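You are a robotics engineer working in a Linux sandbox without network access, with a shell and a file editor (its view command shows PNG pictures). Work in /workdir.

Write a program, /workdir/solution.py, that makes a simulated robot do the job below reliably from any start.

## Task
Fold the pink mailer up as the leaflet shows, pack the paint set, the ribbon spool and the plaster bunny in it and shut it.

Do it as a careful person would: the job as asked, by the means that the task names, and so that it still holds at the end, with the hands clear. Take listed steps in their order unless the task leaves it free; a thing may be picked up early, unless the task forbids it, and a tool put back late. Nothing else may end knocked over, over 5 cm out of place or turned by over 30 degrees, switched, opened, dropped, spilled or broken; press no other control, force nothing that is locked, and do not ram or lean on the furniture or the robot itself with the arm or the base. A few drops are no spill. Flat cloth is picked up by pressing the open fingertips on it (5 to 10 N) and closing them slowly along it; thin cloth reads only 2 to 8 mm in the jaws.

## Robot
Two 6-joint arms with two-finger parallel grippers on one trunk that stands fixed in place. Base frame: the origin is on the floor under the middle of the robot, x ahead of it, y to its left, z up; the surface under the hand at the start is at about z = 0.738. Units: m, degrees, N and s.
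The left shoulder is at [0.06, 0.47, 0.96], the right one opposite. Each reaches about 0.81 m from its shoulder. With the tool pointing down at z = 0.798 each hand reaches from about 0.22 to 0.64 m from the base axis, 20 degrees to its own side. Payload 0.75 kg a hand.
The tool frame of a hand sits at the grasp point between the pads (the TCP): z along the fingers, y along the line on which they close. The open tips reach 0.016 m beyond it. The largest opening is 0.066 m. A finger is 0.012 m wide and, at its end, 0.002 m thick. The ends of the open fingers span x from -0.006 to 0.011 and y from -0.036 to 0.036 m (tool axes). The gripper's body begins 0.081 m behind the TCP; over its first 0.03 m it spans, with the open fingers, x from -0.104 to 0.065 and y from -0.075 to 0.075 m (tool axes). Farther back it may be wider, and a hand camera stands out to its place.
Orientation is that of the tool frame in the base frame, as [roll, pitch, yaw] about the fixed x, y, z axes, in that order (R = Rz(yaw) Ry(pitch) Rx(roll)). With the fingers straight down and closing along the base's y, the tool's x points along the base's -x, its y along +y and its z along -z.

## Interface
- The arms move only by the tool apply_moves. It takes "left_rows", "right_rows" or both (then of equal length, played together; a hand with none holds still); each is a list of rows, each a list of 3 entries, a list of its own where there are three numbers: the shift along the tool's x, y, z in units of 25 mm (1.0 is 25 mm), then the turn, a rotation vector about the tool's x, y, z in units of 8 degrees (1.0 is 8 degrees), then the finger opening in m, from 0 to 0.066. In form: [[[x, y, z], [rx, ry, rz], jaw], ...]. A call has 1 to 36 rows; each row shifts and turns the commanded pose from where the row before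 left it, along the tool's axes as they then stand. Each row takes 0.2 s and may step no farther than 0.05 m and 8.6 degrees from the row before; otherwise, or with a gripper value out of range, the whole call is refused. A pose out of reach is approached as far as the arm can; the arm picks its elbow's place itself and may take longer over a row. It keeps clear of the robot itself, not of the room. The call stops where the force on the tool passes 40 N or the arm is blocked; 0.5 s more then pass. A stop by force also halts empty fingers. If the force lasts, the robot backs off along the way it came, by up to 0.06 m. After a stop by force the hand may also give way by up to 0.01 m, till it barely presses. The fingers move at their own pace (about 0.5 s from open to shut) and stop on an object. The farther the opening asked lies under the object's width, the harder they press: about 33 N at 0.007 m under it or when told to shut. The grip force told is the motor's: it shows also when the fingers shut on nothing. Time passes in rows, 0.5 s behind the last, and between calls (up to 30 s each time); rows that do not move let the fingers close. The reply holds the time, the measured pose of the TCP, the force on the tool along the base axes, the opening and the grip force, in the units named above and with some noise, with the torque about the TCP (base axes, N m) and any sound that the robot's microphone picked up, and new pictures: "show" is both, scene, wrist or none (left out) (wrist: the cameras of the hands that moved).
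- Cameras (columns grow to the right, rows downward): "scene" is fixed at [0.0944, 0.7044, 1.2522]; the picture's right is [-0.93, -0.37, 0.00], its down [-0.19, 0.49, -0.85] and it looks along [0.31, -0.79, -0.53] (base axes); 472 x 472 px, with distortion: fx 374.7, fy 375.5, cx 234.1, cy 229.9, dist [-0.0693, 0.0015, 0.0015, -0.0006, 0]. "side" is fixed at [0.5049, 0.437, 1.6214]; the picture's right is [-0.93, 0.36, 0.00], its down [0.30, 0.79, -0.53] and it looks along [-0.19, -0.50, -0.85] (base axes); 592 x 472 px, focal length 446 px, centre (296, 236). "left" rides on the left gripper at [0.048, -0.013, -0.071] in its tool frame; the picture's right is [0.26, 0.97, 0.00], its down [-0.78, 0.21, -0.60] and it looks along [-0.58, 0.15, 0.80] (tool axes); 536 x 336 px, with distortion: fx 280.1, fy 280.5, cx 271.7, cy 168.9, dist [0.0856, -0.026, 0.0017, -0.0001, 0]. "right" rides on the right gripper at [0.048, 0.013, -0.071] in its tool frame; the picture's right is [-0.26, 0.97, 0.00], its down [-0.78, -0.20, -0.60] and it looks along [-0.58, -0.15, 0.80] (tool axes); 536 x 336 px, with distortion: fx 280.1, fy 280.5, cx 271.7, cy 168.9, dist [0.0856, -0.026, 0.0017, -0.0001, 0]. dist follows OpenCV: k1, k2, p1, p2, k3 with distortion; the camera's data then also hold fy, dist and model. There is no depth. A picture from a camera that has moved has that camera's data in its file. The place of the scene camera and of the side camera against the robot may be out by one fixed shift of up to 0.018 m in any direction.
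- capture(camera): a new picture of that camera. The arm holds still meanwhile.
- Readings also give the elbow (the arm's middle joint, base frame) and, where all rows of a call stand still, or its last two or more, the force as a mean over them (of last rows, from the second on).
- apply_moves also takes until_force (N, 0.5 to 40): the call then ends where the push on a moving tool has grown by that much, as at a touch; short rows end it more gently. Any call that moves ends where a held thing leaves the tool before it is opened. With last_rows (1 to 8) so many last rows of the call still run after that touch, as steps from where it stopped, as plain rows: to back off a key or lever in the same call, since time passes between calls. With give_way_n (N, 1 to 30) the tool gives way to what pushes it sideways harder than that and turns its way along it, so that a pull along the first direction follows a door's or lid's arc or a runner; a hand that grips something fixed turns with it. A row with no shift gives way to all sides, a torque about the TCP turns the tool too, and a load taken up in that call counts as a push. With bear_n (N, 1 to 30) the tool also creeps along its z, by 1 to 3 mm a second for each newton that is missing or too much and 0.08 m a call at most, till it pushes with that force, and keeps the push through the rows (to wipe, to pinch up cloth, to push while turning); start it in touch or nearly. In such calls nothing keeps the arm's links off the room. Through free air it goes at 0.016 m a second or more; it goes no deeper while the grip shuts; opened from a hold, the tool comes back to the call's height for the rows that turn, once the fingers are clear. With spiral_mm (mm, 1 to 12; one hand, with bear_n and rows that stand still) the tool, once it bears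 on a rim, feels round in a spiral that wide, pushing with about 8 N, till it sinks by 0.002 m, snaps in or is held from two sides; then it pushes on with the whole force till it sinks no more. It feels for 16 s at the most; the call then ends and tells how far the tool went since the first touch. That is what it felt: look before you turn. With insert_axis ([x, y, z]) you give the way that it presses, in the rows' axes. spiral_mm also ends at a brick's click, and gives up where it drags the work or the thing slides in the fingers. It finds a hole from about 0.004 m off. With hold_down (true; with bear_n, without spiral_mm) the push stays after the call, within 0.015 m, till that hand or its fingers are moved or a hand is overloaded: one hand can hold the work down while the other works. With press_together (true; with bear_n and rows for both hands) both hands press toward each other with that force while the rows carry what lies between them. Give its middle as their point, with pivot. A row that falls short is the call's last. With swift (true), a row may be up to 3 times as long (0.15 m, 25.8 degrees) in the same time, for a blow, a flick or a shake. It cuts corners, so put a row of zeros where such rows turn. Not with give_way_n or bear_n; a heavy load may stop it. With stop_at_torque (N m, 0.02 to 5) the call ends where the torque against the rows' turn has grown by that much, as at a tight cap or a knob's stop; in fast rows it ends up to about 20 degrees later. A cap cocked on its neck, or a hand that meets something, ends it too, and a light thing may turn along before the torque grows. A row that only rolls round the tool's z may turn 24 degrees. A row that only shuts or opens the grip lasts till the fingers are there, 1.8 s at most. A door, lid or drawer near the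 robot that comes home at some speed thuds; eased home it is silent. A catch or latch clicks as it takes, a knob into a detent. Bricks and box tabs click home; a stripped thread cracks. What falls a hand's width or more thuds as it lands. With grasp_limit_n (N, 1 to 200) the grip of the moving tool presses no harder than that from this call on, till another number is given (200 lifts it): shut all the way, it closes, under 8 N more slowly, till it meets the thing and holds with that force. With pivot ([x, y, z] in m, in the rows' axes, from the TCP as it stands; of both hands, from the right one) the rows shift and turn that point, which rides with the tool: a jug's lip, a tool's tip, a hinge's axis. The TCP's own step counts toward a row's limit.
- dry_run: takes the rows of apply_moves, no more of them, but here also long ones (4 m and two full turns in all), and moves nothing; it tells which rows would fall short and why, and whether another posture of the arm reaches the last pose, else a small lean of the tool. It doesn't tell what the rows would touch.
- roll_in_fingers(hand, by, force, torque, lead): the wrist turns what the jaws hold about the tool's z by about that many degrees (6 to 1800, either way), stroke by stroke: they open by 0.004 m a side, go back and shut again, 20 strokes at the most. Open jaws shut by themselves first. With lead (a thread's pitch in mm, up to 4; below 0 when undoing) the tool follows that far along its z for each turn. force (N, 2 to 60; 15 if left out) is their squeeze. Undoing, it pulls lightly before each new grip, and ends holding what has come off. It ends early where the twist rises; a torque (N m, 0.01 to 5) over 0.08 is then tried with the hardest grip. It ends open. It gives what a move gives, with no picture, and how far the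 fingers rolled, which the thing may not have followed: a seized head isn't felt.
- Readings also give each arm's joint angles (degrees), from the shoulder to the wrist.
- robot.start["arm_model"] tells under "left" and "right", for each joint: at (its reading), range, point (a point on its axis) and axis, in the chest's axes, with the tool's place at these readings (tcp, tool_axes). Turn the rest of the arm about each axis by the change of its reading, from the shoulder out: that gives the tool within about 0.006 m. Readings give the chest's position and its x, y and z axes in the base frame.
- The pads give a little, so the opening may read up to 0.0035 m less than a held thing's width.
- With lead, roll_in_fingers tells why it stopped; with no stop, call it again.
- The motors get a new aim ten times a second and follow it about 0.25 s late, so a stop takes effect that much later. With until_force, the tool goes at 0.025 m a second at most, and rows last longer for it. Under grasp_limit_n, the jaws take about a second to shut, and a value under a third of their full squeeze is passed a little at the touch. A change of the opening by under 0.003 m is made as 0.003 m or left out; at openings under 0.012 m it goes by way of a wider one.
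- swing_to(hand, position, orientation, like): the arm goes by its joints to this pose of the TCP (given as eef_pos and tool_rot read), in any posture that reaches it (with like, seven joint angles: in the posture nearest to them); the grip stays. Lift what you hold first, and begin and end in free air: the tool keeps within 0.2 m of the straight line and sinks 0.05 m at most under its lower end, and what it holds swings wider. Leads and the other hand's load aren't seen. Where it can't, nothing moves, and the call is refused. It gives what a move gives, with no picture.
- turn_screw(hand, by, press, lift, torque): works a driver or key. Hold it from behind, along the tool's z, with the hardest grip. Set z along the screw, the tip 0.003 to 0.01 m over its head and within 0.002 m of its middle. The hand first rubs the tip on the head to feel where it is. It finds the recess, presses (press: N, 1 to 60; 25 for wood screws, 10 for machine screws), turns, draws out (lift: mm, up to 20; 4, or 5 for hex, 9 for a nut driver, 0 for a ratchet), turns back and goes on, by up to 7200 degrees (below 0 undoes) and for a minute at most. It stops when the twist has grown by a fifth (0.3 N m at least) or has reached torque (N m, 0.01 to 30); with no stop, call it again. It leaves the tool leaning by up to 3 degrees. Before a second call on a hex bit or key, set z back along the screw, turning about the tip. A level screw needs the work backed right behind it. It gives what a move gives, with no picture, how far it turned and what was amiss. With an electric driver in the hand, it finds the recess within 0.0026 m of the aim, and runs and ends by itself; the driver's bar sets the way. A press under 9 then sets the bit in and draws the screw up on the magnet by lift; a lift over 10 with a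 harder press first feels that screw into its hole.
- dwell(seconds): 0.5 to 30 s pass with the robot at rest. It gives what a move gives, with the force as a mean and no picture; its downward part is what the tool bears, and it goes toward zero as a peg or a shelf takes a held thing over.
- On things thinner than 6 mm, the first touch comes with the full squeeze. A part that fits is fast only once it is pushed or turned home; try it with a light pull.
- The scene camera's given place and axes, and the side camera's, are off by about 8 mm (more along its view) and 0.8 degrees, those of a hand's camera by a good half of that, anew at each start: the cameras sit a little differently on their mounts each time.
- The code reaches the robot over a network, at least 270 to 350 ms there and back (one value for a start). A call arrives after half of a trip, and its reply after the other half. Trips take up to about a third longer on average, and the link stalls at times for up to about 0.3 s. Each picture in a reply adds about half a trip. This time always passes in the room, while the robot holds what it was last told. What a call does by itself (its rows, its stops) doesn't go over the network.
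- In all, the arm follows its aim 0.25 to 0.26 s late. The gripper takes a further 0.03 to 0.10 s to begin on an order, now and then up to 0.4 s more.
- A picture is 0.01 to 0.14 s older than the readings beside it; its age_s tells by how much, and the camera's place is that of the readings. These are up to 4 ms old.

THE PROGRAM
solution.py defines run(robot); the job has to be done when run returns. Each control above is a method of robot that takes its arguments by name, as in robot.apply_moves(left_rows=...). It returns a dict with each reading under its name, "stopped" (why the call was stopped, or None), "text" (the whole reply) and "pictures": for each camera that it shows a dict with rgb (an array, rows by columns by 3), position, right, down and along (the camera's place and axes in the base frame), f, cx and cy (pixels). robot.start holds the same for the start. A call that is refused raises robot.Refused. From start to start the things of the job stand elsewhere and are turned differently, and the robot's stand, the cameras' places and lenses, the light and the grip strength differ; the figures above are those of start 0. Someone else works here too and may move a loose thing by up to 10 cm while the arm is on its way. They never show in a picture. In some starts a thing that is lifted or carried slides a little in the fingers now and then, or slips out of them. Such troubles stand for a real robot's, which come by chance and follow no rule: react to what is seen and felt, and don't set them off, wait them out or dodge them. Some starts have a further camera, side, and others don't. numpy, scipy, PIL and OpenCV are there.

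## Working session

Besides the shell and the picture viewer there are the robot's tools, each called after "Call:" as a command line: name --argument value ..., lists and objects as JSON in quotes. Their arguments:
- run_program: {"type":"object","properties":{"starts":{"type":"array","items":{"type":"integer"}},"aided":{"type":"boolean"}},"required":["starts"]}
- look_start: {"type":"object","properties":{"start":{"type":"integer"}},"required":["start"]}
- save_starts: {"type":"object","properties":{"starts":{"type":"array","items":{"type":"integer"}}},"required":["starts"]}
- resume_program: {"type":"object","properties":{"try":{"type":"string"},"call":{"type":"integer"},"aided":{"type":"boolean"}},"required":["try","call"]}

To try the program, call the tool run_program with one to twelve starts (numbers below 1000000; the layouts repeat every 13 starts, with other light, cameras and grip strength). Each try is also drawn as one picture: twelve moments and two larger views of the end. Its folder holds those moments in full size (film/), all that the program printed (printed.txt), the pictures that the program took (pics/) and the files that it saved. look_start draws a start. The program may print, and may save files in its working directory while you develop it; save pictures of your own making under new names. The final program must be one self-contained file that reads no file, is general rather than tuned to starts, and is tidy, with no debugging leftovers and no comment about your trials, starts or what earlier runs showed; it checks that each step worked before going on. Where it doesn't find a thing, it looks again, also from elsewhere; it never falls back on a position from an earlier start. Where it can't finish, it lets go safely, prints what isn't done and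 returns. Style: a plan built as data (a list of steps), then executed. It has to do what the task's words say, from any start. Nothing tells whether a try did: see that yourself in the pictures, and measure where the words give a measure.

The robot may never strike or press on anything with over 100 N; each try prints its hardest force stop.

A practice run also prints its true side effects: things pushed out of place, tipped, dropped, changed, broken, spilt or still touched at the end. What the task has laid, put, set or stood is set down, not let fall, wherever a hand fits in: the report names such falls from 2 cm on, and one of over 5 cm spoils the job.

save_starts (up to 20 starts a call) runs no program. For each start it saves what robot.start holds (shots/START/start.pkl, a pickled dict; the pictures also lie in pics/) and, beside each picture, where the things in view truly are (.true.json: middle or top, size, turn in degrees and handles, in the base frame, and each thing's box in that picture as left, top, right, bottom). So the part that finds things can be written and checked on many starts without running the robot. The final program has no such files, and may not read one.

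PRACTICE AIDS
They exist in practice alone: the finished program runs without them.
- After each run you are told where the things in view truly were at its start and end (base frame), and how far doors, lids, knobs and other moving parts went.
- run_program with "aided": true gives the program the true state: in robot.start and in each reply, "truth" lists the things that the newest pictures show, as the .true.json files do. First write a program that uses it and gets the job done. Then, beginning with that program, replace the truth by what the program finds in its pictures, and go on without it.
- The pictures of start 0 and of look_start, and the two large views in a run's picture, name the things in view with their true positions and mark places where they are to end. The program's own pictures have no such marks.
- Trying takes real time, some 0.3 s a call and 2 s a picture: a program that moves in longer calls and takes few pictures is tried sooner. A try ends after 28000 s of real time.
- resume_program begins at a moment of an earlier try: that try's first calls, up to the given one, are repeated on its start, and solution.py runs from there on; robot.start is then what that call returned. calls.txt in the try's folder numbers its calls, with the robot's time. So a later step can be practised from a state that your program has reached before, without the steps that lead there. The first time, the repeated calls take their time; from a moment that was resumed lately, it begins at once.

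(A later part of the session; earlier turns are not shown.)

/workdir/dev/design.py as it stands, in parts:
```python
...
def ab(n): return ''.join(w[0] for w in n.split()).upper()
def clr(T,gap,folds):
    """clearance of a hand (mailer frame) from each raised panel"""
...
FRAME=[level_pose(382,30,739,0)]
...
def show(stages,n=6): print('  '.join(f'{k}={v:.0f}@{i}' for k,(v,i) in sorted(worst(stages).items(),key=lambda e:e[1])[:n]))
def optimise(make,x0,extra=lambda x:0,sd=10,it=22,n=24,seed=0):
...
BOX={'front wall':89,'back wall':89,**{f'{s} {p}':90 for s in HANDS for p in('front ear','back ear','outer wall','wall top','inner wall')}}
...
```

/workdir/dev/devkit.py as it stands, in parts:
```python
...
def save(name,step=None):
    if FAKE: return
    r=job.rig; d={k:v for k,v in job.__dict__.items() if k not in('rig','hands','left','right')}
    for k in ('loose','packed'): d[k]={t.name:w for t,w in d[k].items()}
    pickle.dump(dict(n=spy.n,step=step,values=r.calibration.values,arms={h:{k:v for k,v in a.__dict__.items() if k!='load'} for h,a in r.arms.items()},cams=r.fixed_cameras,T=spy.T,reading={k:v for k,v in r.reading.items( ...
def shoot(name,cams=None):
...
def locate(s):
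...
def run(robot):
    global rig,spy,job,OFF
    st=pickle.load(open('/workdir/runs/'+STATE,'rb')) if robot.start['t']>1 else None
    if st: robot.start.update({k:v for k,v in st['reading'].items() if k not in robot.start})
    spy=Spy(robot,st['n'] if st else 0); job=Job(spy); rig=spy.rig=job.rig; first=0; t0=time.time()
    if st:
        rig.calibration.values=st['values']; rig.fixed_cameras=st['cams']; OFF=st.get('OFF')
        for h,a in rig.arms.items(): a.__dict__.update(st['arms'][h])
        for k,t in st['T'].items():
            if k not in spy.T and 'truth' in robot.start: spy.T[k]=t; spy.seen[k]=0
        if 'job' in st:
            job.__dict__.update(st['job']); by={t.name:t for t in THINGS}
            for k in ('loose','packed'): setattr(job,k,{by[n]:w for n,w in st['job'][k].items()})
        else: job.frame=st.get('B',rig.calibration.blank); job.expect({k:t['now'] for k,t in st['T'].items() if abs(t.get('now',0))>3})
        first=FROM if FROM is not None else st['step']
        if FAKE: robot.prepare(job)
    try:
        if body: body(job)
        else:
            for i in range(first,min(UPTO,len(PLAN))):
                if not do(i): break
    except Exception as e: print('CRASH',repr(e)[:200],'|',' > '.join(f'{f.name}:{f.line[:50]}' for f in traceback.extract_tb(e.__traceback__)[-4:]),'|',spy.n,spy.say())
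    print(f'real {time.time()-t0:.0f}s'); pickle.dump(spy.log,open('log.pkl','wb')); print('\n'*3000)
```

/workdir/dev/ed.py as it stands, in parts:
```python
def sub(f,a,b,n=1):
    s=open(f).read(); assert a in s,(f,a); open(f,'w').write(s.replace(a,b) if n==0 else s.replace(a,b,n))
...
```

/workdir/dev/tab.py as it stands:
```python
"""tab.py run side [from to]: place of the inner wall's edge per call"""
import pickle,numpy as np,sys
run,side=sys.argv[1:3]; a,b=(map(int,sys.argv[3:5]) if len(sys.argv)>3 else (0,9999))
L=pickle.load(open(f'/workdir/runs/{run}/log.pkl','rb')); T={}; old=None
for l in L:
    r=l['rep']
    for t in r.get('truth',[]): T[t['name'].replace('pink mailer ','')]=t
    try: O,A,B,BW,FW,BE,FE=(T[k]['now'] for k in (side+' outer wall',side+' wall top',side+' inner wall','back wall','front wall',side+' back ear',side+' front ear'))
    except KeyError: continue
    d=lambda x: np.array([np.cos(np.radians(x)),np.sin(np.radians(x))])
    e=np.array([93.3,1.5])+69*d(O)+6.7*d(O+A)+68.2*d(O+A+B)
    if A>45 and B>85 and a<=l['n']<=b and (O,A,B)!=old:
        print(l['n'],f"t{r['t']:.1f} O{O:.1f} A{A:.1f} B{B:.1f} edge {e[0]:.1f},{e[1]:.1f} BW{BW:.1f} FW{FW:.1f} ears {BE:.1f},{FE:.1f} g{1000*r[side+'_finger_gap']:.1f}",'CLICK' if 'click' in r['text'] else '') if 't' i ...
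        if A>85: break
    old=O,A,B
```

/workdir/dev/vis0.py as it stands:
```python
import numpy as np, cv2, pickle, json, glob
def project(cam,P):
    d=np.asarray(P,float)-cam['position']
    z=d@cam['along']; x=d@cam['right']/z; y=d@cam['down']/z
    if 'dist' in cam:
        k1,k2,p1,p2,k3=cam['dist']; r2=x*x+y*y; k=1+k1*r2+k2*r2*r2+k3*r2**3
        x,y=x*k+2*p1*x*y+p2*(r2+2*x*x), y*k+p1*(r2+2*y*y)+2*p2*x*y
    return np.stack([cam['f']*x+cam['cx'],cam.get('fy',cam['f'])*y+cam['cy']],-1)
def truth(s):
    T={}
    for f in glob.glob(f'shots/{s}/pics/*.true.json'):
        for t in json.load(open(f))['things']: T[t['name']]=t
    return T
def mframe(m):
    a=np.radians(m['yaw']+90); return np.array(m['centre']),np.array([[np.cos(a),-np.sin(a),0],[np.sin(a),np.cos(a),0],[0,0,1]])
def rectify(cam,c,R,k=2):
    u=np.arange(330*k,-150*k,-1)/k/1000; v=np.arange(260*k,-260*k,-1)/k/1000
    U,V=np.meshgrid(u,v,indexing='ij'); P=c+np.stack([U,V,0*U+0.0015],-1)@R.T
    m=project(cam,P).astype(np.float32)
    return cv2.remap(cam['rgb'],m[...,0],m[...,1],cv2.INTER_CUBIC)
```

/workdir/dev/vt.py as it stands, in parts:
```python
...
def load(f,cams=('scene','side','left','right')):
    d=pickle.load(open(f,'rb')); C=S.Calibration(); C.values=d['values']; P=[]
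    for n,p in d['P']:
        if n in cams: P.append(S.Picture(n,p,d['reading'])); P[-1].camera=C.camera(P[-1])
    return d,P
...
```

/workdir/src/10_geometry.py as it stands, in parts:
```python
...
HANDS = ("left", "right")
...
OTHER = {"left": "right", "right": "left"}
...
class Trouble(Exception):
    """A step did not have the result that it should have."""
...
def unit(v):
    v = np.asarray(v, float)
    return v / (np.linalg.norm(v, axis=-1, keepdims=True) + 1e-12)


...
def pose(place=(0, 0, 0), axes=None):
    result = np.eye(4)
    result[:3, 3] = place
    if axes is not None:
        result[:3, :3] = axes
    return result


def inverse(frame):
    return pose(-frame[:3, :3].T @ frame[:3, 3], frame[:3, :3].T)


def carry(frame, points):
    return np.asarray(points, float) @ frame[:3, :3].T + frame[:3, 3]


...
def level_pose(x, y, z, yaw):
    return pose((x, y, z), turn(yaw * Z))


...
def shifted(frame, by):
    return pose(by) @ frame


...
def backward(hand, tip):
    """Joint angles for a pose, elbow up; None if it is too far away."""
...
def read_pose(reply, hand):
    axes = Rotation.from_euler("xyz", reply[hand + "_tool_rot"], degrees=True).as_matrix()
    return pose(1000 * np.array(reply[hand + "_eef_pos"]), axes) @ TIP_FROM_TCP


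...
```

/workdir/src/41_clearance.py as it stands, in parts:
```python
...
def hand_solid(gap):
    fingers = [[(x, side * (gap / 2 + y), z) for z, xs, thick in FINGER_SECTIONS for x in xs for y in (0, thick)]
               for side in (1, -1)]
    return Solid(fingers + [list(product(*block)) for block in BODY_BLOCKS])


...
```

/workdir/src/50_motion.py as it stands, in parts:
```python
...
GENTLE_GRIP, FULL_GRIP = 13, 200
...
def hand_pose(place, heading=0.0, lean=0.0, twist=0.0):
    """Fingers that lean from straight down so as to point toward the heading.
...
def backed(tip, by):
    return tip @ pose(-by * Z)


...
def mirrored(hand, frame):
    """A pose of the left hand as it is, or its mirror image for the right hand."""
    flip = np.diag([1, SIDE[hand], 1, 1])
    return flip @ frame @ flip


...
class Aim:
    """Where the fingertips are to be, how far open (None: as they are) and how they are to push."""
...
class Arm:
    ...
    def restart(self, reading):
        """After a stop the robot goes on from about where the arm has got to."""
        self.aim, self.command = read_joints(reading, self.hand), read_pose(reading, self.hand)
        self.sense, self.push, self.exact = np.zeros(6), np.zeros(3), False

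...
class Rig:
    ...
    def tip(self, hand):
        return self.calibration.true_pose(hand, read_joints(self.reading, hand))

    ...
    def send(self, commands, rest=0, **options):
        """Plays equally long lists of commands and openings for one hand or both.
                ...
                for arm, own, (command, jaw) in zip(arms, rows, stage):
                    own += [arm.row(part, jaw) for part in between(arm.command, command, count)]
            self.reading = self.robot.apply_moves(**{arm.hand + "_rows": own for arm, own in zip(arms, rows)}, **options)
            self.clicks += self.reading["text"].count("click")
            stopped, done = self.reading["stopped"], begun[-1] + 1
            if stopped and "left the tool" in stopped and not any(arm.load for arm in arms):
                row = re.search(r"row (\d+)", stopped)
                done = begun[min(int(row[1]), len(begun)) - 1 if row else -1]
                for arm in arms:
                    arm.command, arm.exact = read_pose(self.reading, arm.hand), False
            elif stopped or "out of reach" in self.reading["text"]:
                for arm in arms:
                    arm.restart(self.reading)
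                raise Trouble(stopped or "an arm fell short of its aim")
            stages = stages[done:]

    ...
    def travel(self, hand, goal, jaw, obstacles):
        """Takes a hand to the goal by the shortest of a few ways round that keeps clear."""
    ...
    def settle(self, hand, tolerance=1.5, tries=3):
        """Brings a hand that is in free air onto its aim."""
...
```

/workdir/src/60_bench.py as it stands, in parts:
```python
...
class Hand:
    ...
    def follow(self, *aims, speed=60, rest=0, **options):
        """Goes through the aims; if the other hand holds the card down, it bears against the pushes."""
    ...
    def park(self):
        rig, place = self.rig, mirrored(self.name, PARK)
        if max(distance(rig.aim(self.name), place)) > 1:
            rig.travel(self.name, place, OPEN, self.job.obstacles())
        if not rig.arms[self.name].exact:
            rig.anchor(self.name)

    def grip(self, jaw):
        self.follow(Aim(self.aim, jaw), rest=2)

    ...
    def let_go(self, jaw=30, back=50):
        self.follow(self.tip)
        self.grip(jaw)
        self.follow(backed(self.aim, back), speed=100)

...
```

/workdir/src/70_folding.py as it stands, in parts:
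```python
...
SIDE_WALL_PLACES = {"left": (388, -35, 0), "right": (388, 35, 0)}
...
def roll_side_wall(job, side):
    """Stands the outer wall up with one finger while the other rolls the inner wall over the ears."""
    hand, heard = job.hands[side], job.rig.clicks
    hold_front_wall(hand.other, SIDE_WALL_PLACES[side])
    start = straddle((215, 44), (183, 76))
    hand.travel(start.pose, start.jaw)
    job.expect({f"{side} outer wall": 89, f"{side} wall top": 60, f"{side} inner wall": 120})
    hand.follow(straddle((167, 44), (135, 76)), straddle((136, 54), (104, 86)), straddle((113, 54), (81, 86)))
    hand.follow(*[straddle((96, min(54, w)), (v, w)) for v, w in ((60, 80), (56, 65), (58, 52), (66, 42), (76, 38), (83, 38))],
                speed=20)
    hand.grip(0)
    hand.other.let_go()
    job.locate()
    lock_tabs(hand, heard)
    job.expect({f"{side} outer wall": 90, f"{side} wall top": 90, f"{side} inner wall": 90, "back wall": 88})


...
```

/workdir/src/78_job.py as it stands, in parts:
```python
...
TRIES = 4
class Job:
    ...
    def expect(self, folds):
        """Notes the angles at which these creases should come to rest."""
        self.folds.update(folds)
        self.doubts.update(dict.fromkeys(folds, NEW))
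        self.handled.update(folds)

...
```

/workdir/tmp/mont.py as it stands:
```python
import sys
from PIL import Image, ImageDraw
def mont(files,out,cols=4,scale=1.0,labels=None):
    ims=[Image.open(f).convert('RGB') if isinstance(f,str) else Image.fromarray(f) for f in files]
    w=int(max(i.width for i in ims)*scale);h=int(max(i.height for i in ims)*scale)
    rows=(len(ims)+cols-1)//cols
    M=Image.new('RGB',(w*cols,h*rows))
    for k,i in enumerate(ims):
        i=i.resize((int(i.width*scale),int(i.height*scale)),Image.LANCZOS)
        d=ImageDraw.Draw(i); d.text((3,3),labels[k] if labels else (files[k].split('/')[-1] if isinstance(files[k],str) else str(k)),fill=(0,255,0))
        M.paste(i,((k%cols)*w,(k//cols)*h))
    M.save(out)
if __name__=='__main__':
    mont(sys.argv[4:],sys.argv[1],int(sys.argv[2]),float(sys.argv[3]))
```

```bash
cd /workdir
cat dev/design.py; cat dev/fake.py
```

```text
import sys; sys.path.insert(0,'/workdir')
import solution as S, numpy as np, cv2
PTS={}
for n,p in S.PANELS.items():
    c=p.corners; e=[a+(b-a)*t for a,b in zip(c,np.roll(c,-1,0)) for t in np.linspace(0,1,int(np.linalg.norm(b-a)/5)+2)]
    g=[(x,y,1.5) for x in np.arange(c[:,0].min(),c[:,0].max(),16) for y in np.arange(c[:,1].min(),c[:,1].max(),16) if cv2.pointPolygonTest(c[:,:2].astype(np.float32),(float(x),float(y)),False)>0]
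    PTS[n]=np.array(e+g)
PARTS=['f','f','rail','D405','cam','wrist']
def ab(n): return ''.join(w[0] for w in n.split()).upper()
def clr(T,gap,folds):
    """clearance of a hand (mailer frame) from each raised panel"""
    sol=S.hand_solid(round(gap)); out={}; I=S.inverse(T)
    for n,F in S.panel_frames(folds).items():
        P=S.carry(F,PTS[n])
        if P[:,2].max()<5: continue
        P=S.carry(I,P); d=[(P@h.equations[:,:3].T+h.equations[:,3]).max(-1).min()-1.5 for h in sol.hulls]
        out[ab(n)+'.'+PARTS[int(np.argmin(d))]]=min(d)
    P=S.carry(T,sol.points[sol.points[:,2]<-20]); out['table']=P[:,2].min()
    return out
from solution import *
from scipy.optimize import differential_evolution
FRAME=[level_pose(382,30,739,0)]
def margins(hands,folds,touch={}):
    """hands: name -> (pose in the hand's own mirrored frame, gap, push)"""
    B=FRAME[0]; out={}; tips={}; g={}
    for h,(T,gap,push) in hands.items():
        T=mirrored(h,T); tips[h],g[h]=B@T,gap; q=backward(h,tips[h])
        if q is None: out[h[0]+':far']=-40-(np.linalg.norm(carry(tips[h],-TIP_FROM_WRIST)-SHOULDER[h])-600); continue
        m=np.minimum(q-JOINT_RANGE[:,0],JOINT_RANGE[:,1]-q); out[f'{h[0]}:J{m.argmin()+1}']=2*m.min(); out[h[0]+':q3']=q[2]-32
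        out[h[0]+':platform']=off_platform(forward(h,q+give(h,q,B[:3,:3]@(np.array([1,SIDE[h],1])*push))),gap)-6
        for k,v in clr(T,gap,folds).items():
            if k!='table' and not (k.endswith('.f') and k[:-2] in touch.get(h,())): out[h[0]+':'+k]=v
        out[h[0]+':table']=carry(T,hand_solid(round(gap)).points[hand_solid(round(gap)).points[:,2]<-50])[:,2].min()-3
    if len(hands)>1: out['hands']=hands_apart(tips,g)-4
    return out
def worst(stages):
    w={}
    for i,st in enumerate(stages):
        for k,v in margins(*st).items():
            if v<w.get(k,(1e9,))[0]: w[k]=(v,i)
    return w
def show(stages,n=6): print('  '.join(f'{k}={v:.0f}@{i}' for k,(v,i) in sorted(worst(stages).items(),key=lambda e:e[1])[:n]))
def optimise(make,x0,extra=lambda x:0,sd=10,it=22,n=24,seed=0):
    rng=np.random.default_rng(seed); m=np.array(x0,float); C=np.eye(len(m))*np.square(sd); best=(1e9,m)
    def cost(x):
        v=np.array([v for v,_ in worst(make(*x)).values()]); return 2*np.log(np.exp(-v/2).sum()+np.exp(-11))+extra(x)
    for _ in range(it):
        xs=rng.multivariate_normal(m,C,n); c=np.array([cost(x) for x in xs]); o=np.argsort(c)[:n//4]
        if c[o[0]]<best[0]: best=c[o[0]],xs[o[0]]
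        d=xs[o]-m; C=0.7*C+0.3*d.T@d/len(o); m=xs[o].mean(0)
    x=np.round(best[1]); print(x.astype(int).tolist(),round(-best[0],1),end='  '); show(make(*x)); return x
def holder(u,v,heading,lean,flip=0,jaw=66,f=20):
    T=hand_pose((u,v,0),heading,lean,heading+180*flip); return shifted(T,(3-lowest(T,jaw))*Z),jaw,-f*Z
BOX={'front wall':89,'back wall':89,**{f'{s} {p}':90 for s in HANDS for p in('front ear','back ear','outer wall','wall top','inner wall')}}
def A(a): a=a if isinstance(a,Aim) else Aim(a,3); return a.pose,a.jaw,a.push
np.set_printoptions(precision=0,suppress=True,linewidth=200)
"""fake.py layout first last: dry run of the plan's steps against a kinematic stand-in: reach and clearance only"""
import sys,pickle,os,io,contextlib,traceback; sys.path[:0]=['/workdir','/workdir/dev']
import solution as S, numpy as np
from scipy.spatial.transform import Rotation
from vis0 import truth
from design import clr
S.STATE='004_start9/state_cal.pkl'; S.FAKE=True; S.body=None; S.TRIES=1; S.VERBOSE=False
lay,first,S.UPTO=map(int,sys.argv[1:4]); S.FROM=first-1; TR=truth(lay); st=pickle.load(open('/workdir/runs/'+S.STATE,'rb'))
D=np.array(eval(os.environ.get('D','0,0,0')),float)
DONE={3:{'back wall':52},4:{'back wall':79,'lid':-53,'left back ear':-12,'right back ear':-24},5:{'front wall':88,'left front ear':-12,'right front ear':-15},6:{'left back ear':87},7:{'left front ear':87},8:{'right back ear':87},9:{'right front ear':87},
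10:{'right outer wall':33,'right inner wall':45},11:{'right outer wall':90,'right wall top':90,'right inner wall':90,'back wall':89,'lid':-58},12:{'left outer wall':33,'left inner wall':45},13:{'left outer wall':90,'left wall top':90,'left inner wall':90},14:{'tuck flap':78},15:{'left lid wing':87},16:{'right lid wing':86},20:{'lid':8}}
AT={3:S.BACK_WALL_PLACE,5:S.FRONT_WALL_PLACE,6:S.EAR_PLACE,10:S.SIDE_WALL_PLACES['right'],12:S.SIDE_WALL_PLACES['left'],14:S.LID_PLACE,17:S.PACKING_PLACE,20:S.SHUTTING_PLACE}
class Fake:
    class Refused(Exception): pass
    def __init__(s): s.start=dict(st['reading'],pictures={})
    def prepare(s,job):
        m=TR['pink mailer']; job.frame=S.level_pose(*(1000*np.array(m['centre'])-[0,0,1.5]),m['yaw']+90); z=job.table
        for t in S.THINGS: job.loose[t]=t.lying(*1000*np.array(TR[t.name]['centre'][:2]),z+5,TR[t.name]['yaw'],0)
        for i in range(first):
            job.folds.update(DONE.get(i,{}))
            if i in AT: job.frame=S.level_pose(*AT[i][:2],z,AT[i][2])
        job.frame=S.pose((*D[:2],0))@job.frame@S.level_pose(0,0,0,D[2]); job.stand_back()
    def rep(s):
        r=dict(s.start,text='t: click',stopped=None)
        for h,a in S.rig.arms.items():
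            T=S.forward(h,a.aim)@S.inverse(S.TIP_FROM_TCP)
            r[h+'_eef_pos']=T[:3,3]/1000; r[h+'_tool_rot']=Rotation.from_matrix(T[:3,:3]).as_euler('xyz',degrees=True); r[h+'_joint angles']=np.insert(a.aim,2,0); r[h+'_finger_gap']=max(a.jaw,W[0])/1000
        return r
    def apply_moves(s,**k): return s.rep()
    dwell=swing_to=apply_moves
W=[2]; S.Rig.look=lambda s,n:None
class Sight:
    def __init__(s,*a): pass
    def fit(s,t,*a): return S.job.loose[t] if t in S.job.loose else S.job.frame@S.job.packed[t],1
    def likely_places(s,t): return [0]
S.Sighting=Sight; _take=S.take
def take(job,t,plan):
    W[0]=plan.width; q=[job.rig.calibration.joints_for('right',T).round() for T in (plan.take,plan.put)]
    print('PLAN',t.name,'lean',np.degrees(np.arccos(-plan.take[2,2])).round(),*q,file=sys.stderr); _take(job,t,plan)
S.take=take; _put=S.put
def put(*a): _put(*a); W[0]=2
S.put=put
LAST=[0]; _vet=S.Rig.vet
def v2(s,ways):
    fr=[f for f in traceback.extract_stack() if f.filename.endswith('solution.py')]
    tips={k:s.tip(k) for k in S.HANDS}; g={k:s.gap(k) for k in S.HANDS}; worst={}; n=len(next(iter(ways.values())))
    def note(k,v,i,lim):
        if v<lim and v<worst.get(k,(1e9,))[0]: worst[k]=(v,i)
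    for i,stage in enumerate(zip(*ways.values())):
        for h,a in zip(ways,stage):
            q=s.calibration.joints_for(h,a.pose); tips[h],g[h]=a.pose,a.jaw
            if q is None: note(h[0]+':FAR',0,i,1); continue
            m=np.minimum(q-S.JOINT_RANGE[:,0],S.JOINT_RANGE[:,1]-q); note(f'{h[0]}:J{m.argmin()+1}',m.min(),i,2); note(h[0]+':q3',q[2],i,36)
            note(h[0]+':platform',S.off_platform(S.forward(h,q+S.give(h,q,a.push)),a.jaw),i,10)
        note('hands',S.hands_apart(tips,g),i,9)
        if os.environ.get('F'):
            for h in list(ways)[:1]:
                for k,v in clr(S.inverse(S.job.frame)@tips[h],g[h],S.job.folds).items(): note(h[0]+':'+k,v,i,3)
    key={k:round(v/3) for k,(v,i) in worst.items()}; new=key!=LAST[0]; LAST[0]=key
    if worst and new and not os.environ.get('Q'): print('VET',fr[3].name,fr[3].line[:40],'|',' '.join(f'{k}={v:.0f}@{i}' for k,(v,i) in worst.items()),f'/{n}',file=sys.stderr)
    _vet(s,ways)
S.Rig.vet=v2
os.chdir('/workdir/tmp'); b=io.StringIO()
with contextlib.redirect_stdout(b): S.run(Fake())
print('layout',lay,'calls',S.spy.n-st['n'],*[l for l in b.getvalue().split('\n') if any(k in l for k in('TROUBLE','CRASH','FAIL','real'))])
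```

```bash
cd /workdir && python3 tmp/mont.py tmp/m.png 2 1.5 runs/061_start9/pics/482_left.png runs/061_start9/pics/483_right.png runs/061_start9/pics/480_scene.png runs/061_start9/pics/481_side.png
```

```text
(no output)
```

View /workdir/tmp/m.png

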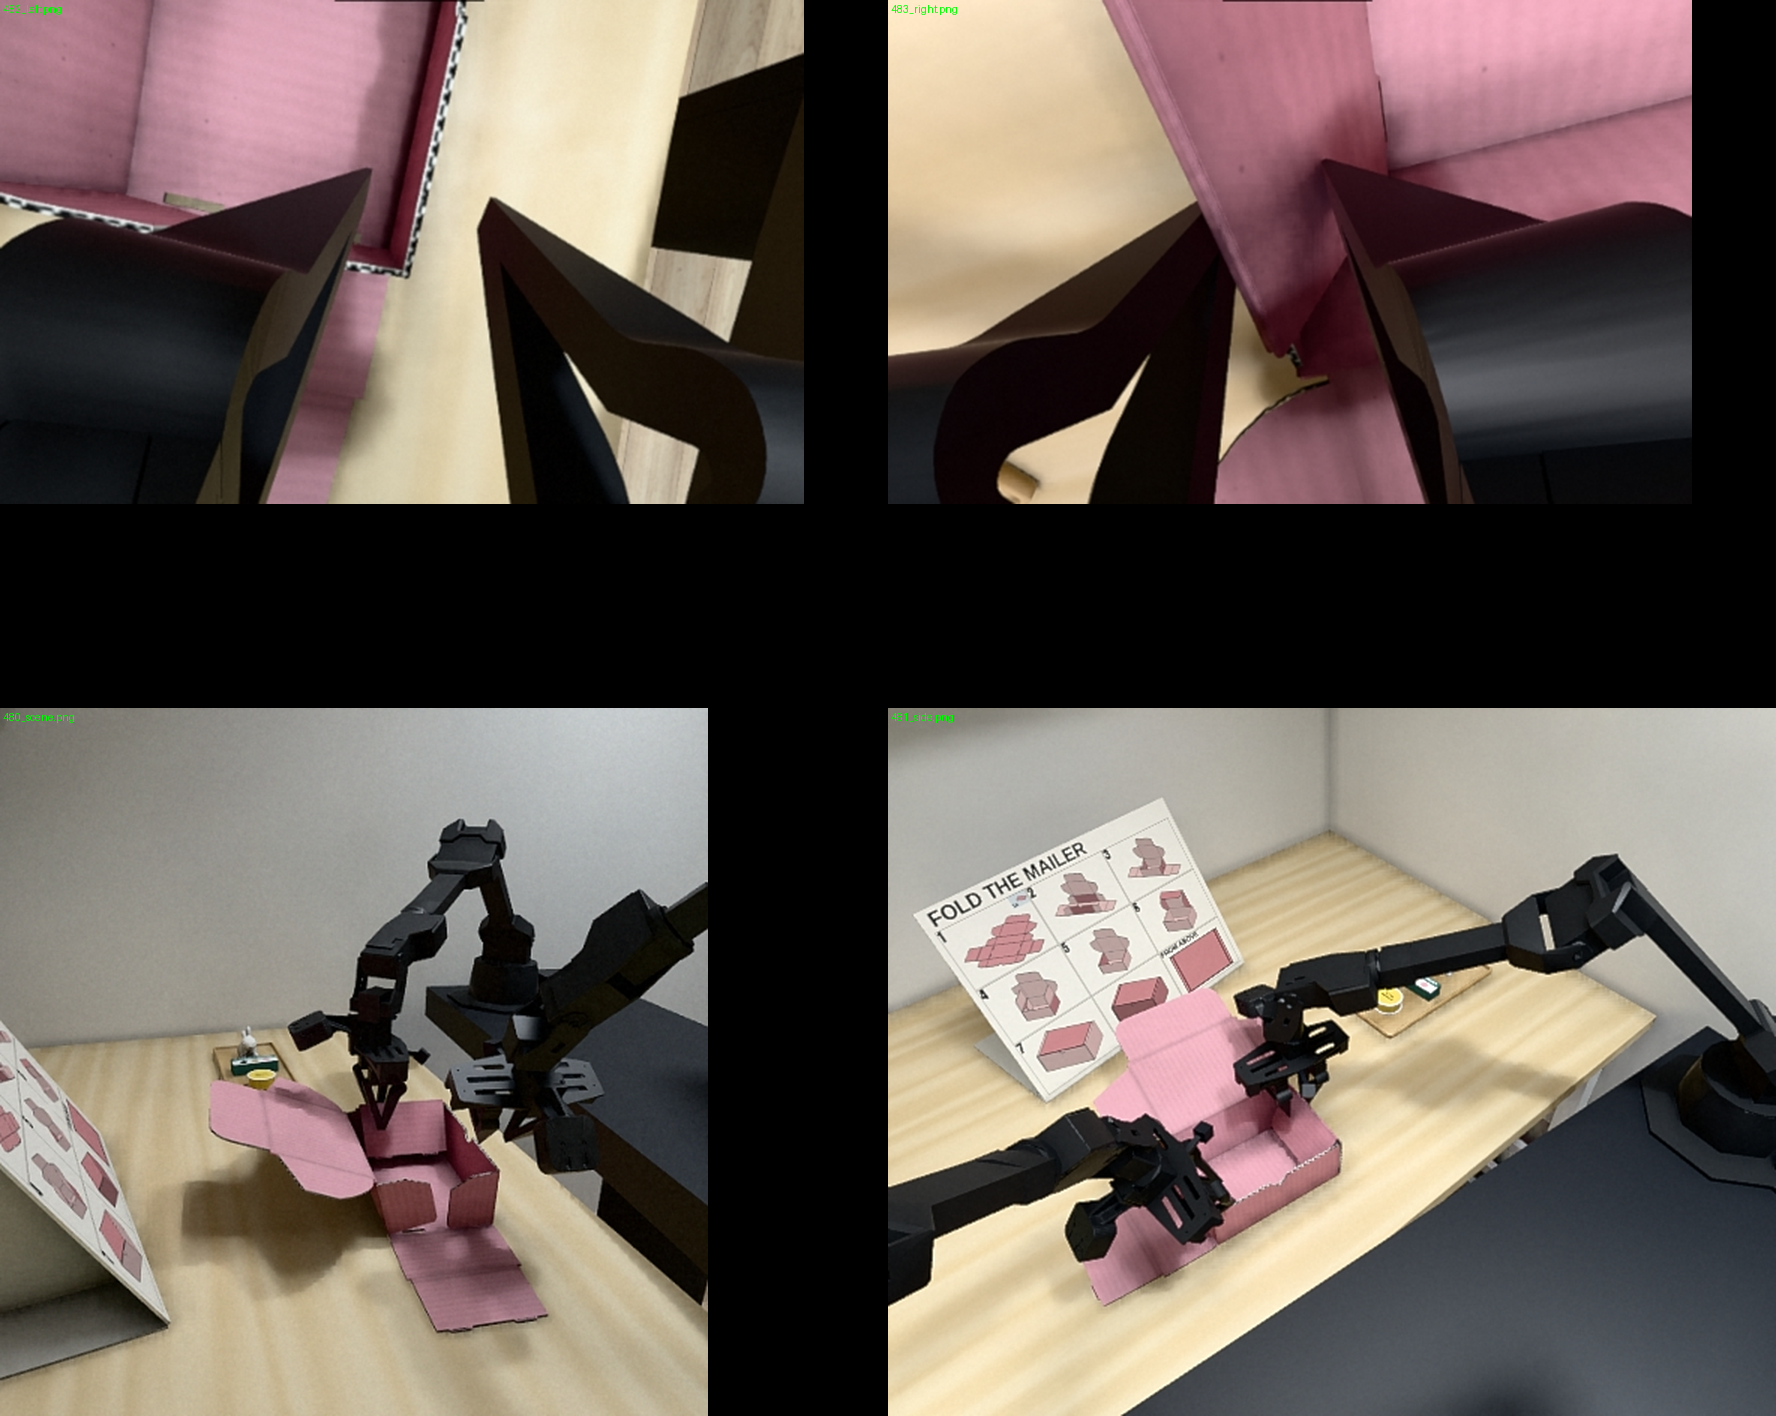

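```bash
cd /workdir && cat > tmp/d_press.py <<'E'
import sys; sys.path[:0]=['/workdir','/workdir/dev']
from design import *
def presser(u,heading,lean,roll,flip,s=14,jaw=14):
    T=hand_pose((0,0,0),heading,lean,heading+90*flip+roll)
    sg=-np.sign(T[2,1])
    return shifted(T,(u,-87,75))@pose((0,-sg*(jaw/2+1.5+0.4*s),s)),sg
def slopes(T,sg):
    n=T[:3,:3]@unit([0,sg,0.4]); return np.round(100*n[:2]/-n[2])
for side in ('right','left'):
  FRAME[0]=level_pose(*SIDE_WALL_PLACES[side][:2],739,0)
  folds=dict(BOX,lid=-58)
  for w in (38,25):
    for heading in (-25,-45,-65,-90):
      for flip in (1,-1):
        for lean in (52,):
            for u in (-38,):
                T,sg=presser(u,heading,lean,0,flip)
                print(side,w,heading,flip,lean,u,slopes(T,sg),end=' ')
                show([({side:(hand_pose((30,90,w),-90,0,180),10,0*Z),OTHER[side]:(T,14,-24*Z)},folds,{h:[ab(f'{side} {p}') for p in('wall top','inner wall','outer wall','front ear','back ear')] for h in HANDS})],4)
E
python3 tmp/d_press.py
```

```text
right 38 -25 1 52 -38 [-26.  12.] hands=-6@0  l:FW.f=8@0  r:BW.f=11@0  r:L.f=11@0
right 38 -25 -1 52 -38 [-26.  12.] hands=-6@0  l:FW.f=8@0  r:BW.f=11@0  r:L.f=11@0
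right 38 -45 1 52 -38 [-21.  21.] hands=-10@0  l:FW.f=8@0  r:BW.f=11@0  r:L.f=11@0
right 38 -45 -1 52 -38 [-21.  21.] hands=-10@0  l:FW.f=8@0  r:BW.f=11@0  r:L.f=11@0
right 38 -65 1 52 -38 [-12.  26.] hands=-13@0  l:J5=5@0  l:FW.rail=5@0  r:BW.f=11@0
right 38 -65 -1 52 -38 [-12.  26.] hands=-13@0  l:J5=5@0  l:FW.rail=5@0  r:BW.f=11@0
right 38 -90 1 52 -38 [ 0. 29.] hands=-16@0  l:FW.rail=6@0  r:BW.f=11@0  r:L.f=11@0
right 38 -90 -1 52 -38 [-0. 29.] hands=-14@0  l:FW.rail=6@0  r:BW.f=11@0  r:L.f=11@0
right 25 -25 1 52 -38 [-26.  12.] hands=-11@0  r:BW.f=7@0  r:L.f=7@0  l:FW.f=8@0
right 25 -25 -1 52 -38 [-26.  12.] hands=-11@0  r:BW.f=7@0  r:L.f=7@0  l:FW.f=8@0
right 25 -45 1 52 -38 [-21.  21.] hands=-14@0  r:BW.f=7@0  r:L.f=7@0  l:FW.f=8@0
right 25 -45 -1 52 -38 [-21.  21.] hands=-13@0  r:BW.f=7@0  r:L.f=7@0  l:FW.f=8@0
right 25 -65 1 52 -38 [-12.  26.] hands=-16@0  l:J5=5@0  l:FW.rail=5@0  r:BW.f=7@0
right 25 -65 -1 52 -38 [-12.  26.] hands=-15@0  l:J5=5@0  l:FW.rail=5@0  r:BW.f=7@0
right 25 -90 1 52 -38 [ 0. 29.] hands=-21@0  l:FW.rail=6@0  r:BW.f=7@0  r:L.f=7@0
right 25 -90 -1 52 -38 [-0. 29.] hands=-19@0  l:FW.rail=6@0  r:BW.f=7@0  r:L.f=7@0
left 38 -25 1 52 -38 [-26.  12.] hands=-6@0  r:FW.f=8@0  l:BW.f=11@0  l:L.f=11@0
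left 38 -25 -1 52 -38 [-26.  12.] hands=-6@0  r:FW.f=8@0  l:BW.f=11@0  l:L.f=11@0
left 38 -45 1 52 -38 [-21.  21.] hands=-10@0  r:FW.f=8@0  l:BW.f=11@0  l:L.f=11@0
left 38 -45 -1 52 -38 [-21.  21.] hands=-10@0  r:FW.f=8@0  l:BW.f=11@0  l:L.f=11@0
left 38 -65 1 52 -38 [-12.  26.] hands=-13@0  r:J5=5@0  r:FW.rail=5@0  l:BW.f=11@0
left 38 -65 -1 52 -38 [-12.  26.] hands=-13@0  r:J5=5@0  r:FW.rail=5@0  l:BW.f=11@0
left 38 -90 1 52 -38 [ 0. 29.] hands=-18@0  r:FW.rail=6@0  l:BW.f=11@0  l:L.f=11@0
left 38 -90 -1 52 -38 [-0. 29.] hands=-14@0  r:FW.rail=6@0  l:BW.f=11@0  l:L.f=11@0
left 25 -25 1 52 -38 [-26.  12.] hands=-11@0  l:BW.f=7@0  l:L.f=7@0  r:FW.f=8@0
left 25 -25 -1 52 -38 [-26.  12.] hands=-11@0  l:BW.f=7@0  l:L.f=7@0  r:FW.f=8@0
left 25 -45 1 52 -38 [-21.  21.] hands=-14@0  l:BW.f=7@0  l:L.f=7@0  r:FW.f=8@0
left 25 -45 -1 52 -38 [-21.  21.] hands=-13@0  l:BW.f=7@0  l:L.f=7@0  r:FW.f=8@0
left 25 -65 1 52 -38 [-12.  26.] hands=-16@0  r:J5=5@0  r:FW.rail=5@0  l:BW.f=7@0
left 25 -65 -1 52 -38 [-12.  26.] hands=-15@0  r:J5=5@0  r:FW.rail=5@0  l:BW.f=7@0
left 25 -90 1 52 -38 [ 0. 29.] hands=-21@0  r:FW.rail=6@0  l:BW.f=7@0  l:L.f=7@0
left 25 -90 -1 52 -38 [-0. 29.] hands=-19@0  r:FW.rail=6@0  l:BW.f=7@0  l:L.f=7@0
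```

```bash
cd /workdir && cat > tmp/d_press.py <<'E'
import sys; sys.path[:0]=['/workdir','/workdir/dev']
from design import *
LINE=np.linspace((-55,-87,75),(55,-87,75),221); JAW=12
def touch(T):
    """rise needed so that the fingers rest on the line, and the point of contact"""
    best=(-1e9,None)
    for h in hand_solid(JAW).hulls[:2]:
        N=h.equations[:,:3]@T[:3,:3].T; d=(LINE-T[:3,3])@N.T+h.equations[:,3]
        with np.errstate(divide='ignore',invalid='ignore'): r=d/N[:,2]
        hi=np.where(N[:,2]<0,r,1e9).min(1); lo=np.where(N[:,2]>0,r,-1e9).max(1); ok=hi>=lo
        if ok.any():
            i=np.argmax(np.where(ok,hi,-1e9))
            if hi[i]>best[0]: best=hi[i],LINE[i]
    return best
def presser(u,v,heading,lean,twist):
    T=hand_pose((u,v,75),heading,lean,twist); r,p=touch(T)
    return (shifted(T,r*Z),p) if p is not None else (T,None)
def facts(x):
    u,v,*o=x; T,p=presser(*x)
    if p is None: return None
    near=[presser(u+a,v+b,*o) for a,b in((1,0),(0,1),(0,-6),(0,6))]
    if any(q is None for _,q in near): return None
    slope=np.array([near[0][0][2,3]-T[2,3],near[1][0][2,3]-T[2,3]])
    return slope,min(-carry(inverse(A_),q)[2] for A_,q in near),T,p
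folds=dict(BOX,lid=-58); side='right'
def make(u,v,heading,lean,twist,su,sl,bx,w=float(sys.argv[1])):
    FRAME[0]=level_pose(bx,35,739,0)
    return [({side:(hand_pose((su,90,w),180,sl,180),10,0*Z),OTHER[side]:(presser(u,v,heading,lean,twist)[0],JAW,-24*Z)},folds,{h:[ab(f'{side} {p}') for p in('wall top','inner wall','outer wall','front ear','back ear')]+['FW'] for h in HANDS})]
def extra(x):
    f=facts(x[:5])
    if f is None: return 50
    slope,s,T,p=f
    fw=min(v for k,v in clr(mirrored('left',T),JAW,folds).items() if k.startswith('FW'))
    return 60*max(0,np.linalg.norm(slope)-0.2)+1.5*max(0,9-s)+0.05*abs(x[7]-388)+0.08*abs(x[6])+2*max(0,2-fw)+0.1*abs(x[5]-30)
if __name__=='__main__':
  for x0 in ([-30,-95,-30,62,60,30,5,395],[-30,-95,-30,62,-120,30,5,395],[-38,-100,-60,56,30,30,15,390],[-38,-100,-60,56,-150,30,15,390]):
    x=optimise(make,x0,extra,sd=[5,4,10,4,8,3,6,10],it=16,n=20); f=facts(x[:5]); print('   ',100*f[0],round(f[1]),f[2][:3,3],f[3],backward('left',FRAME[0]@f[2]))
E
time python3 tmp/d_press.py 36
```

```text
[-35, -103, -28, 61, 81, 29, 2, 393] 6.5  r:BW.f=10@0  r:L.f=10@0  hands=11@0  r:RLW.f=12@0  l:platform=12@0  r:TF.D405=16@0
    [ 0. 13.] 9 [ -35. -103.   81.] [-54. -87.  75.] [ 74.  45.  89. -96.  39.  53.]
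[-45, -102, -46, 63, -143, 26, 3, 415] 7.0  hands=11@0  r:BW.f=12@0  r:L.f=12@0  r:RLW.f=14@0  r:TF.D405=16@0  r:q3=17@0
    [ 2. 14.] 9 [ -45. -102.   80.] [-55. -87.  75.] [  66.   41.   99. -139.   27. -125.]
[-47, -111, -56, 59, 46, 29, 3, 416] 4.3  hands=7@0  r:BW.f=9@0  r:L.f=9@0  r:RLW.f=11@0  r:TF.D405=13@0  r:q3=15@0
    [ 0. 14.] 12 [ -47. -111.   80.] [-54. -87.  75.] [  63.   40.   97. -160.   17.   86.]
[-49, -112, -54, 64, -153, 25, 3, 396] 8.4  hands=11@0  r:BW.f=13@0  r:L.f=13@0  r:RLW.f=15@0  l:platform=15@0  r:TF.D405=17@0
    [ 8. 14.] 15 [ -49. -112.   79.] [-55. -87.  75.] [  66.   41.  101. -157.   27. -115.]
real	0m8.851s
user	0m8.993s
sys	0m0.056s
```

```bash
cd /workdir && sed -i 's/return 60\*max(0,np.linalg.norm(slope)-0.2)/return 1.5*max(0,-46-p[0])+60*max(0,np.linalg.norm(slope)-0.2)/; s/it=16,n=20/it=30,n=28/' tmp/d_press.py && python3 tmp/d_press.py 38 && python3 tmp/d_press.py 28
```

```text
[-27, -103, -29, 64, 80, 26, 5, 401] 6.7  hands=11@0  r:BW.f=11@0  r:L.f=11@0  r:TF.D405=12@0  r:RLW.f=13@0  l:platform=13@0
    [0. 2.] 9 [ -27. -103.   83.] [-45. -87.  75.] [  72.   45.   89. -104.   39.   59.]
[-30, -105, -32, 63, -107, 26, 5, 394] 7.1  hands=11@0  r:BW.f=11@0  r:L.f=11@0  r:TF.D405=12@0  r:RLW.f=13@0  l:platform=14@0
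    [0. 6.] 10 [ -30. -105.   82.] [-46. -87.  75.] [  72.   44.   92. -107.   37. -123.]
[-42, -107, -71, 68, 44, 29, 6, 389] 4.4  hands=7@0  r:BW.f=8@0  r:L.f=8@0  r:TF.D405=9@0  r:RLW.f=9@0  r:q3=21@0
    [ 0. -4.] 10 [ -42. -107.   84.] [-46. -87.  75.] [ 58.  41. 103. 158.  34. 129.]
[-41, -112, -52, 64, -145, 25, 5, 389] 6.5  hands=8@0  r:L.D405=12@0  r:BW.f=12@0  r:TF.D405=13@0  l:platform=14@0  r:RLW.f=14@0
    [0. 9.] 12 [ -41. -112.   80.] [-46. -87.  75.] [  66.   41.  101. -151.   28. -113.]
[-30, -104, -33, 67, 73, 27, 3, 405] 3.1  hands=6@0  r:BW.f=8@0  r:L.f=8@0  l:platform=9@0  r:RLW.D405=10@0  r:TF.D405=14@0
    [ 0. -5.] 9 [ -30. -104.   83.] [-46. -87.  75.] [  71.   45.   92. -115.   39.   64.]
[-40, -109, -47, 62, -140, 26, 5, 394] 3.0  r:RLW.D405=5@0  hands=7@0  r:L.D405=7@0  r:BW.f=7@0  r:TF.D405=11@0  l:platform=15@0
    [ 0. 13.] 10 [ -40. -109.   79.] [-46. -87.  75.] [  68.   41.   99. -136.   27. -124.]
[-29, -105, -33, 64, 70, 29, 3, 390] 3.0  hands=5@0  r:BW.f=6@0  r:L.f=6@0  l:platform=7@0  r:RLW.f=8@0  r:TF.D405=12@0
    [0. 4.] 9 [ -29. -105.   82.] [-44. -87.  75.] [  73.   44.   92. -109.   37.   57.]
[-40, -110, -46, 62, -141, 26, 4, 390] 3.3  hands=6@0  r:RLW.D405=7@0  r:BW.f=8@0  r:L.f=8@0  l:platform=10@0  r:TF.D405=13@0
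    [ 0. 13.] 11 [ -40. -110.   79.] [-46. -87.  75.] [  69.   41.   99. -133.   28. -128.]
```

```bash
cd /workdir && python3 - <<'E'
import pickle,numpy as np,glob
import solution as S
np.set_printoptions(precision=1,suppress=True,linewidth=200)
for f in sorted(glob.glob('runs/0[3-6]*/log.pkl')):
    L=pickle.load(open(f,'rb'))
    for i,l in enumerate(L):
        r=l['rep']
        if r.get('stopped') and i and i+1<len(L):
            o='left' if '(right hand)' in r['stopped'] else 'right'
            p=[x['rep'] for x in L[:i] if x['call']!='capture'][-1]; n=[x['rep'] for x in L[i+1:] if x['call']!='capture'][:1]
            if abs(p[o+'_contact_force'][2])>7 and n: print(f[5:16],l['n'],r['stopped'][15:75],'|',p[o+'_contact_force'][2],r[o+'_contact_force'][2],n[0][o+'_contact_force'][2],1000*(np.array(n[0][o+'_eef_pos'])-p[o+'_eef_pos']))
L=pickle.load(open('runs/061_start6/log.pkl','rb'))
print([l['rep']['text'][:300] for l in L if l['n']==481], [l['rep']['text'][-300:] for l in L if l['n']==481])
E
```

```text
044_start9/ 224 4 (left hand): the held thing left the tool; the commanded p | 10.1 -0.3 0.8 [ 1.8 -1.4  0.3]
054_start0/ 307 7 (left hand): the held thing left the tool; the commanded p | 14.5 0.5 -0.1 [-1.4  1.6 -0.3]
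061_start6/ 481 2 (right hand): the held thing left the tool; the commanded  | 23.8 2.5 2.6 [0.7 0.5 0.6]
061_start6/ 594 7 (left hand): the force on the tool passed its limit at 40  | 9.6 0.8 1.4 [-45.2  47.   14. ]
061_start6/ 598 8 (left hand): the force on the tool passed its limit at 40  | -12.9 2.7 0.5 [-36.2  35.8  50.1]
['t: 928.7\nleft_eef_pos: [0.3351, -0.0593, 0.839]\nleft_tool_rot: [127.9, 2.6, 85.9]\nleft_contact_force: [-1.9, 3.8, 2.5]\nleft_mean force: [-0.64, -0.13, 24.04]\nleft_ft_torque: [-0.18, 0.07, 0.0]\nleft_finger_gap: 0.0064\nleft_grasp_force: 0.1\nleft_joint angles: [77.0, 49.2, 0.0, 70.7, -61.6, 58.1, 18.2]'] ["0.232, -0.2742, 1.119]\nright joints allow a turn about the tool's z of: [120.0, -220.0]\nchest position: [-0.0001, -0.0, 0.96]\nchest axes: [[1.0, 0.0, 0.0001], [0.0, 1.0, 0.0], [-0.0001, 0.0, 1.0]]\nstopped in row 2 (right hand): the held thing left the tool; the commanded pose is now the measured one"]
```

```bash
cd /workdir && cat dev/ed.py && python3 - <<'E'
import sys; sys.path.insert(0,'dev')
from ed import *
sub('src/50_motion.py','''                for arm in arms:
                    arm.command, arm.exact = read_pose(self.reading, arm.hand), False
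            elif stopped or "out of reach" in self.reading["text"]:
                for arm in arms:
                    arm.restart(self.reading)''','''                idle = {hand: [(arm.command, arm.jaw)] for hand, arm in self.arms.items() if hand not in commands}
                for arm in self.arms.values():
                    arm.command, arm.exact = read_pose(self.reading, arm.hand), False
                self.send(idle)
            elif stopped or "out of reach" in self.reading["text"]:
                for arm in self.arms.values() if stopped else arms:
                    arm.restart(self.reading)''')
s=open('src/70_folding.py').read()
i=s.index('    hand.grip(0)\n    hand.other.let_go()\n    job.locate()')
s=s[:i]+'''    squeeze_wall(hand)
    hand.other.let_go()
    lock_tabs(hand, heard)
    job.expect({f"{side} outer wall": 90, f"{side} wall top": 90, f"{side} inner wall": 90, "back wall": 88})


def squeeze_wall(hand):
    """Squeezes the rolled wall until its three layers lie flat on each other."""
    pinch = hand_pose((30, 89.5, hand.tip[2, 3]), twist=180)
    for _ in range(12):
        hand.follow(Aim(pinch, 0, -6 * Z), rest=15, grasp_limit_n=FULL_GRIP)
        if hand.gap < 9.3:
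            return
    raise Trouble("the wall does not close up")


def lock_tabs(hand, heard):
    """Eases the grip on the wall while the back of a finger of the other hand presses on its top,
    until its tabs click home."""
    rig, other = hand.rig, hand.other
    top = hand_pose((-27, -13.5 - hand.tip[1, 3], 80), -29, 64, 80)
    other.travel(shifted(top, (-6, 0, 14)), 12)
    other.follow(shifted(top, 8 * Z))
    other.settle()
    for force in (22, 25, 25, 28):
        other.follow(top, Aim(top, push=-force * Z), speed=20, rest=10)
        for limit in (14, 10, 7, 5, 3, 2, 1):
            if rig.clicks == heard:
                hand.follow(Aim(hand.aim, 0, -6 * Z), rest=10, grasp_limit_n=limit)
        if rig.clicks > heard:
            break
        other.follow(top)
        squeeze_wall(hand)
    hand.follow(Aim(hand.tip, 20), rest=15, grasp_limit_n=FULL_GRIP)
    other.follow(other.tip, shifted(other.tip, (-4, 0, 8)), backed(shifted(other.tip, 8 * Z), 40))
    other.park()
    hand.let_go(36, 55)
    if rig.clicks == heard:
        raise Trouble("the wall's tabs have not clicked home")
'''
open('src/70_folding.py','w').write(s)
E
cat > dev/exp.py <<'E'
STATE='061_start9/state_10.pkl'; UPTO=13; TRIES=1; VERBOSE=('lock_tabs','squeeze_wall')
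E
./mk; python3 dev/fake.py 9 11 13
```

```text
def sub(f,a,b,n=1):
    s=open(f).read(); assert a in s,(f,a); open(f,'w').write(s.replace(a,b) if n==0 else s.replace(a,b,n))
def between(f,a,b,new):
    s=open(f).read(); i=s.index(a); j=s.index(b,i) if b else len(s); open(f,'w').write(s[:i]+new+s[j:])
layout 9 calls 76 real 3sVET roll_side_wall lock_tabs(hand, heard) | hands=8@45 /46
VET roll_side_wall lock_tabs(hand, heard) | hands=6@0 /1
VET roll_side_wall lock_tabs(hand, heard) | hands=8@0 /7
VET roll_side_wall lock_tabs(hand, heard) | hands=8@52 /53
VET roll_side_wall lock_tabs(hand, heard) | hands=6@0 /1
VET roll_side_wall lock_tabs(hand, heard) | hands=8@0 /7
VET roll_side_wall lock_tabs(hand, heard) | r:platform=8@9 /10
```

```bash
cd /workdir && python3 - <<'E'
import sys; sys.path.insert(0,'dev')
from ed import *
sub('dev/devkit.py',"""    st=pickle.load(open('/workdir/runs/'+STATE,'rb')) if robot.start['t']>1 else None
""","""    st=None
    if robot.start['t']>1:
        import glob
        sts=[pickle.load(open(f,'rb')) for f in sorted(glob.glob('/workdir/runs/'+(STATE or '*/state_[0-9]*.pkl')))[::-1]]
        st=min(sts,key=lambda s:abs(s['reading']['t']-robot.start['t']))
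        if abs(st['reading']['t']-robot.start['t'])>1: print('STATE t off',st['reading']['t'],robot.start['t'],st['n'])
""")
sub('dev/devkit.py',"reading={k:v for k,v in r.reading.items() if k!='pictures'},job=d","reading={**{k:v for k,v in r.reading.items() if k!='pictures'},'t':spy.log[-1]['rep'].get('t',r.reading['t'])},job=d")
E
cat > dev/exp.py <<'E'
STATE='061_*/state_10.pkl'; UPTO=13; TRIES=1; VERBOSE=('lock_tabs','squeeze_wall')
E
./mk
```

```text
(no output)
```

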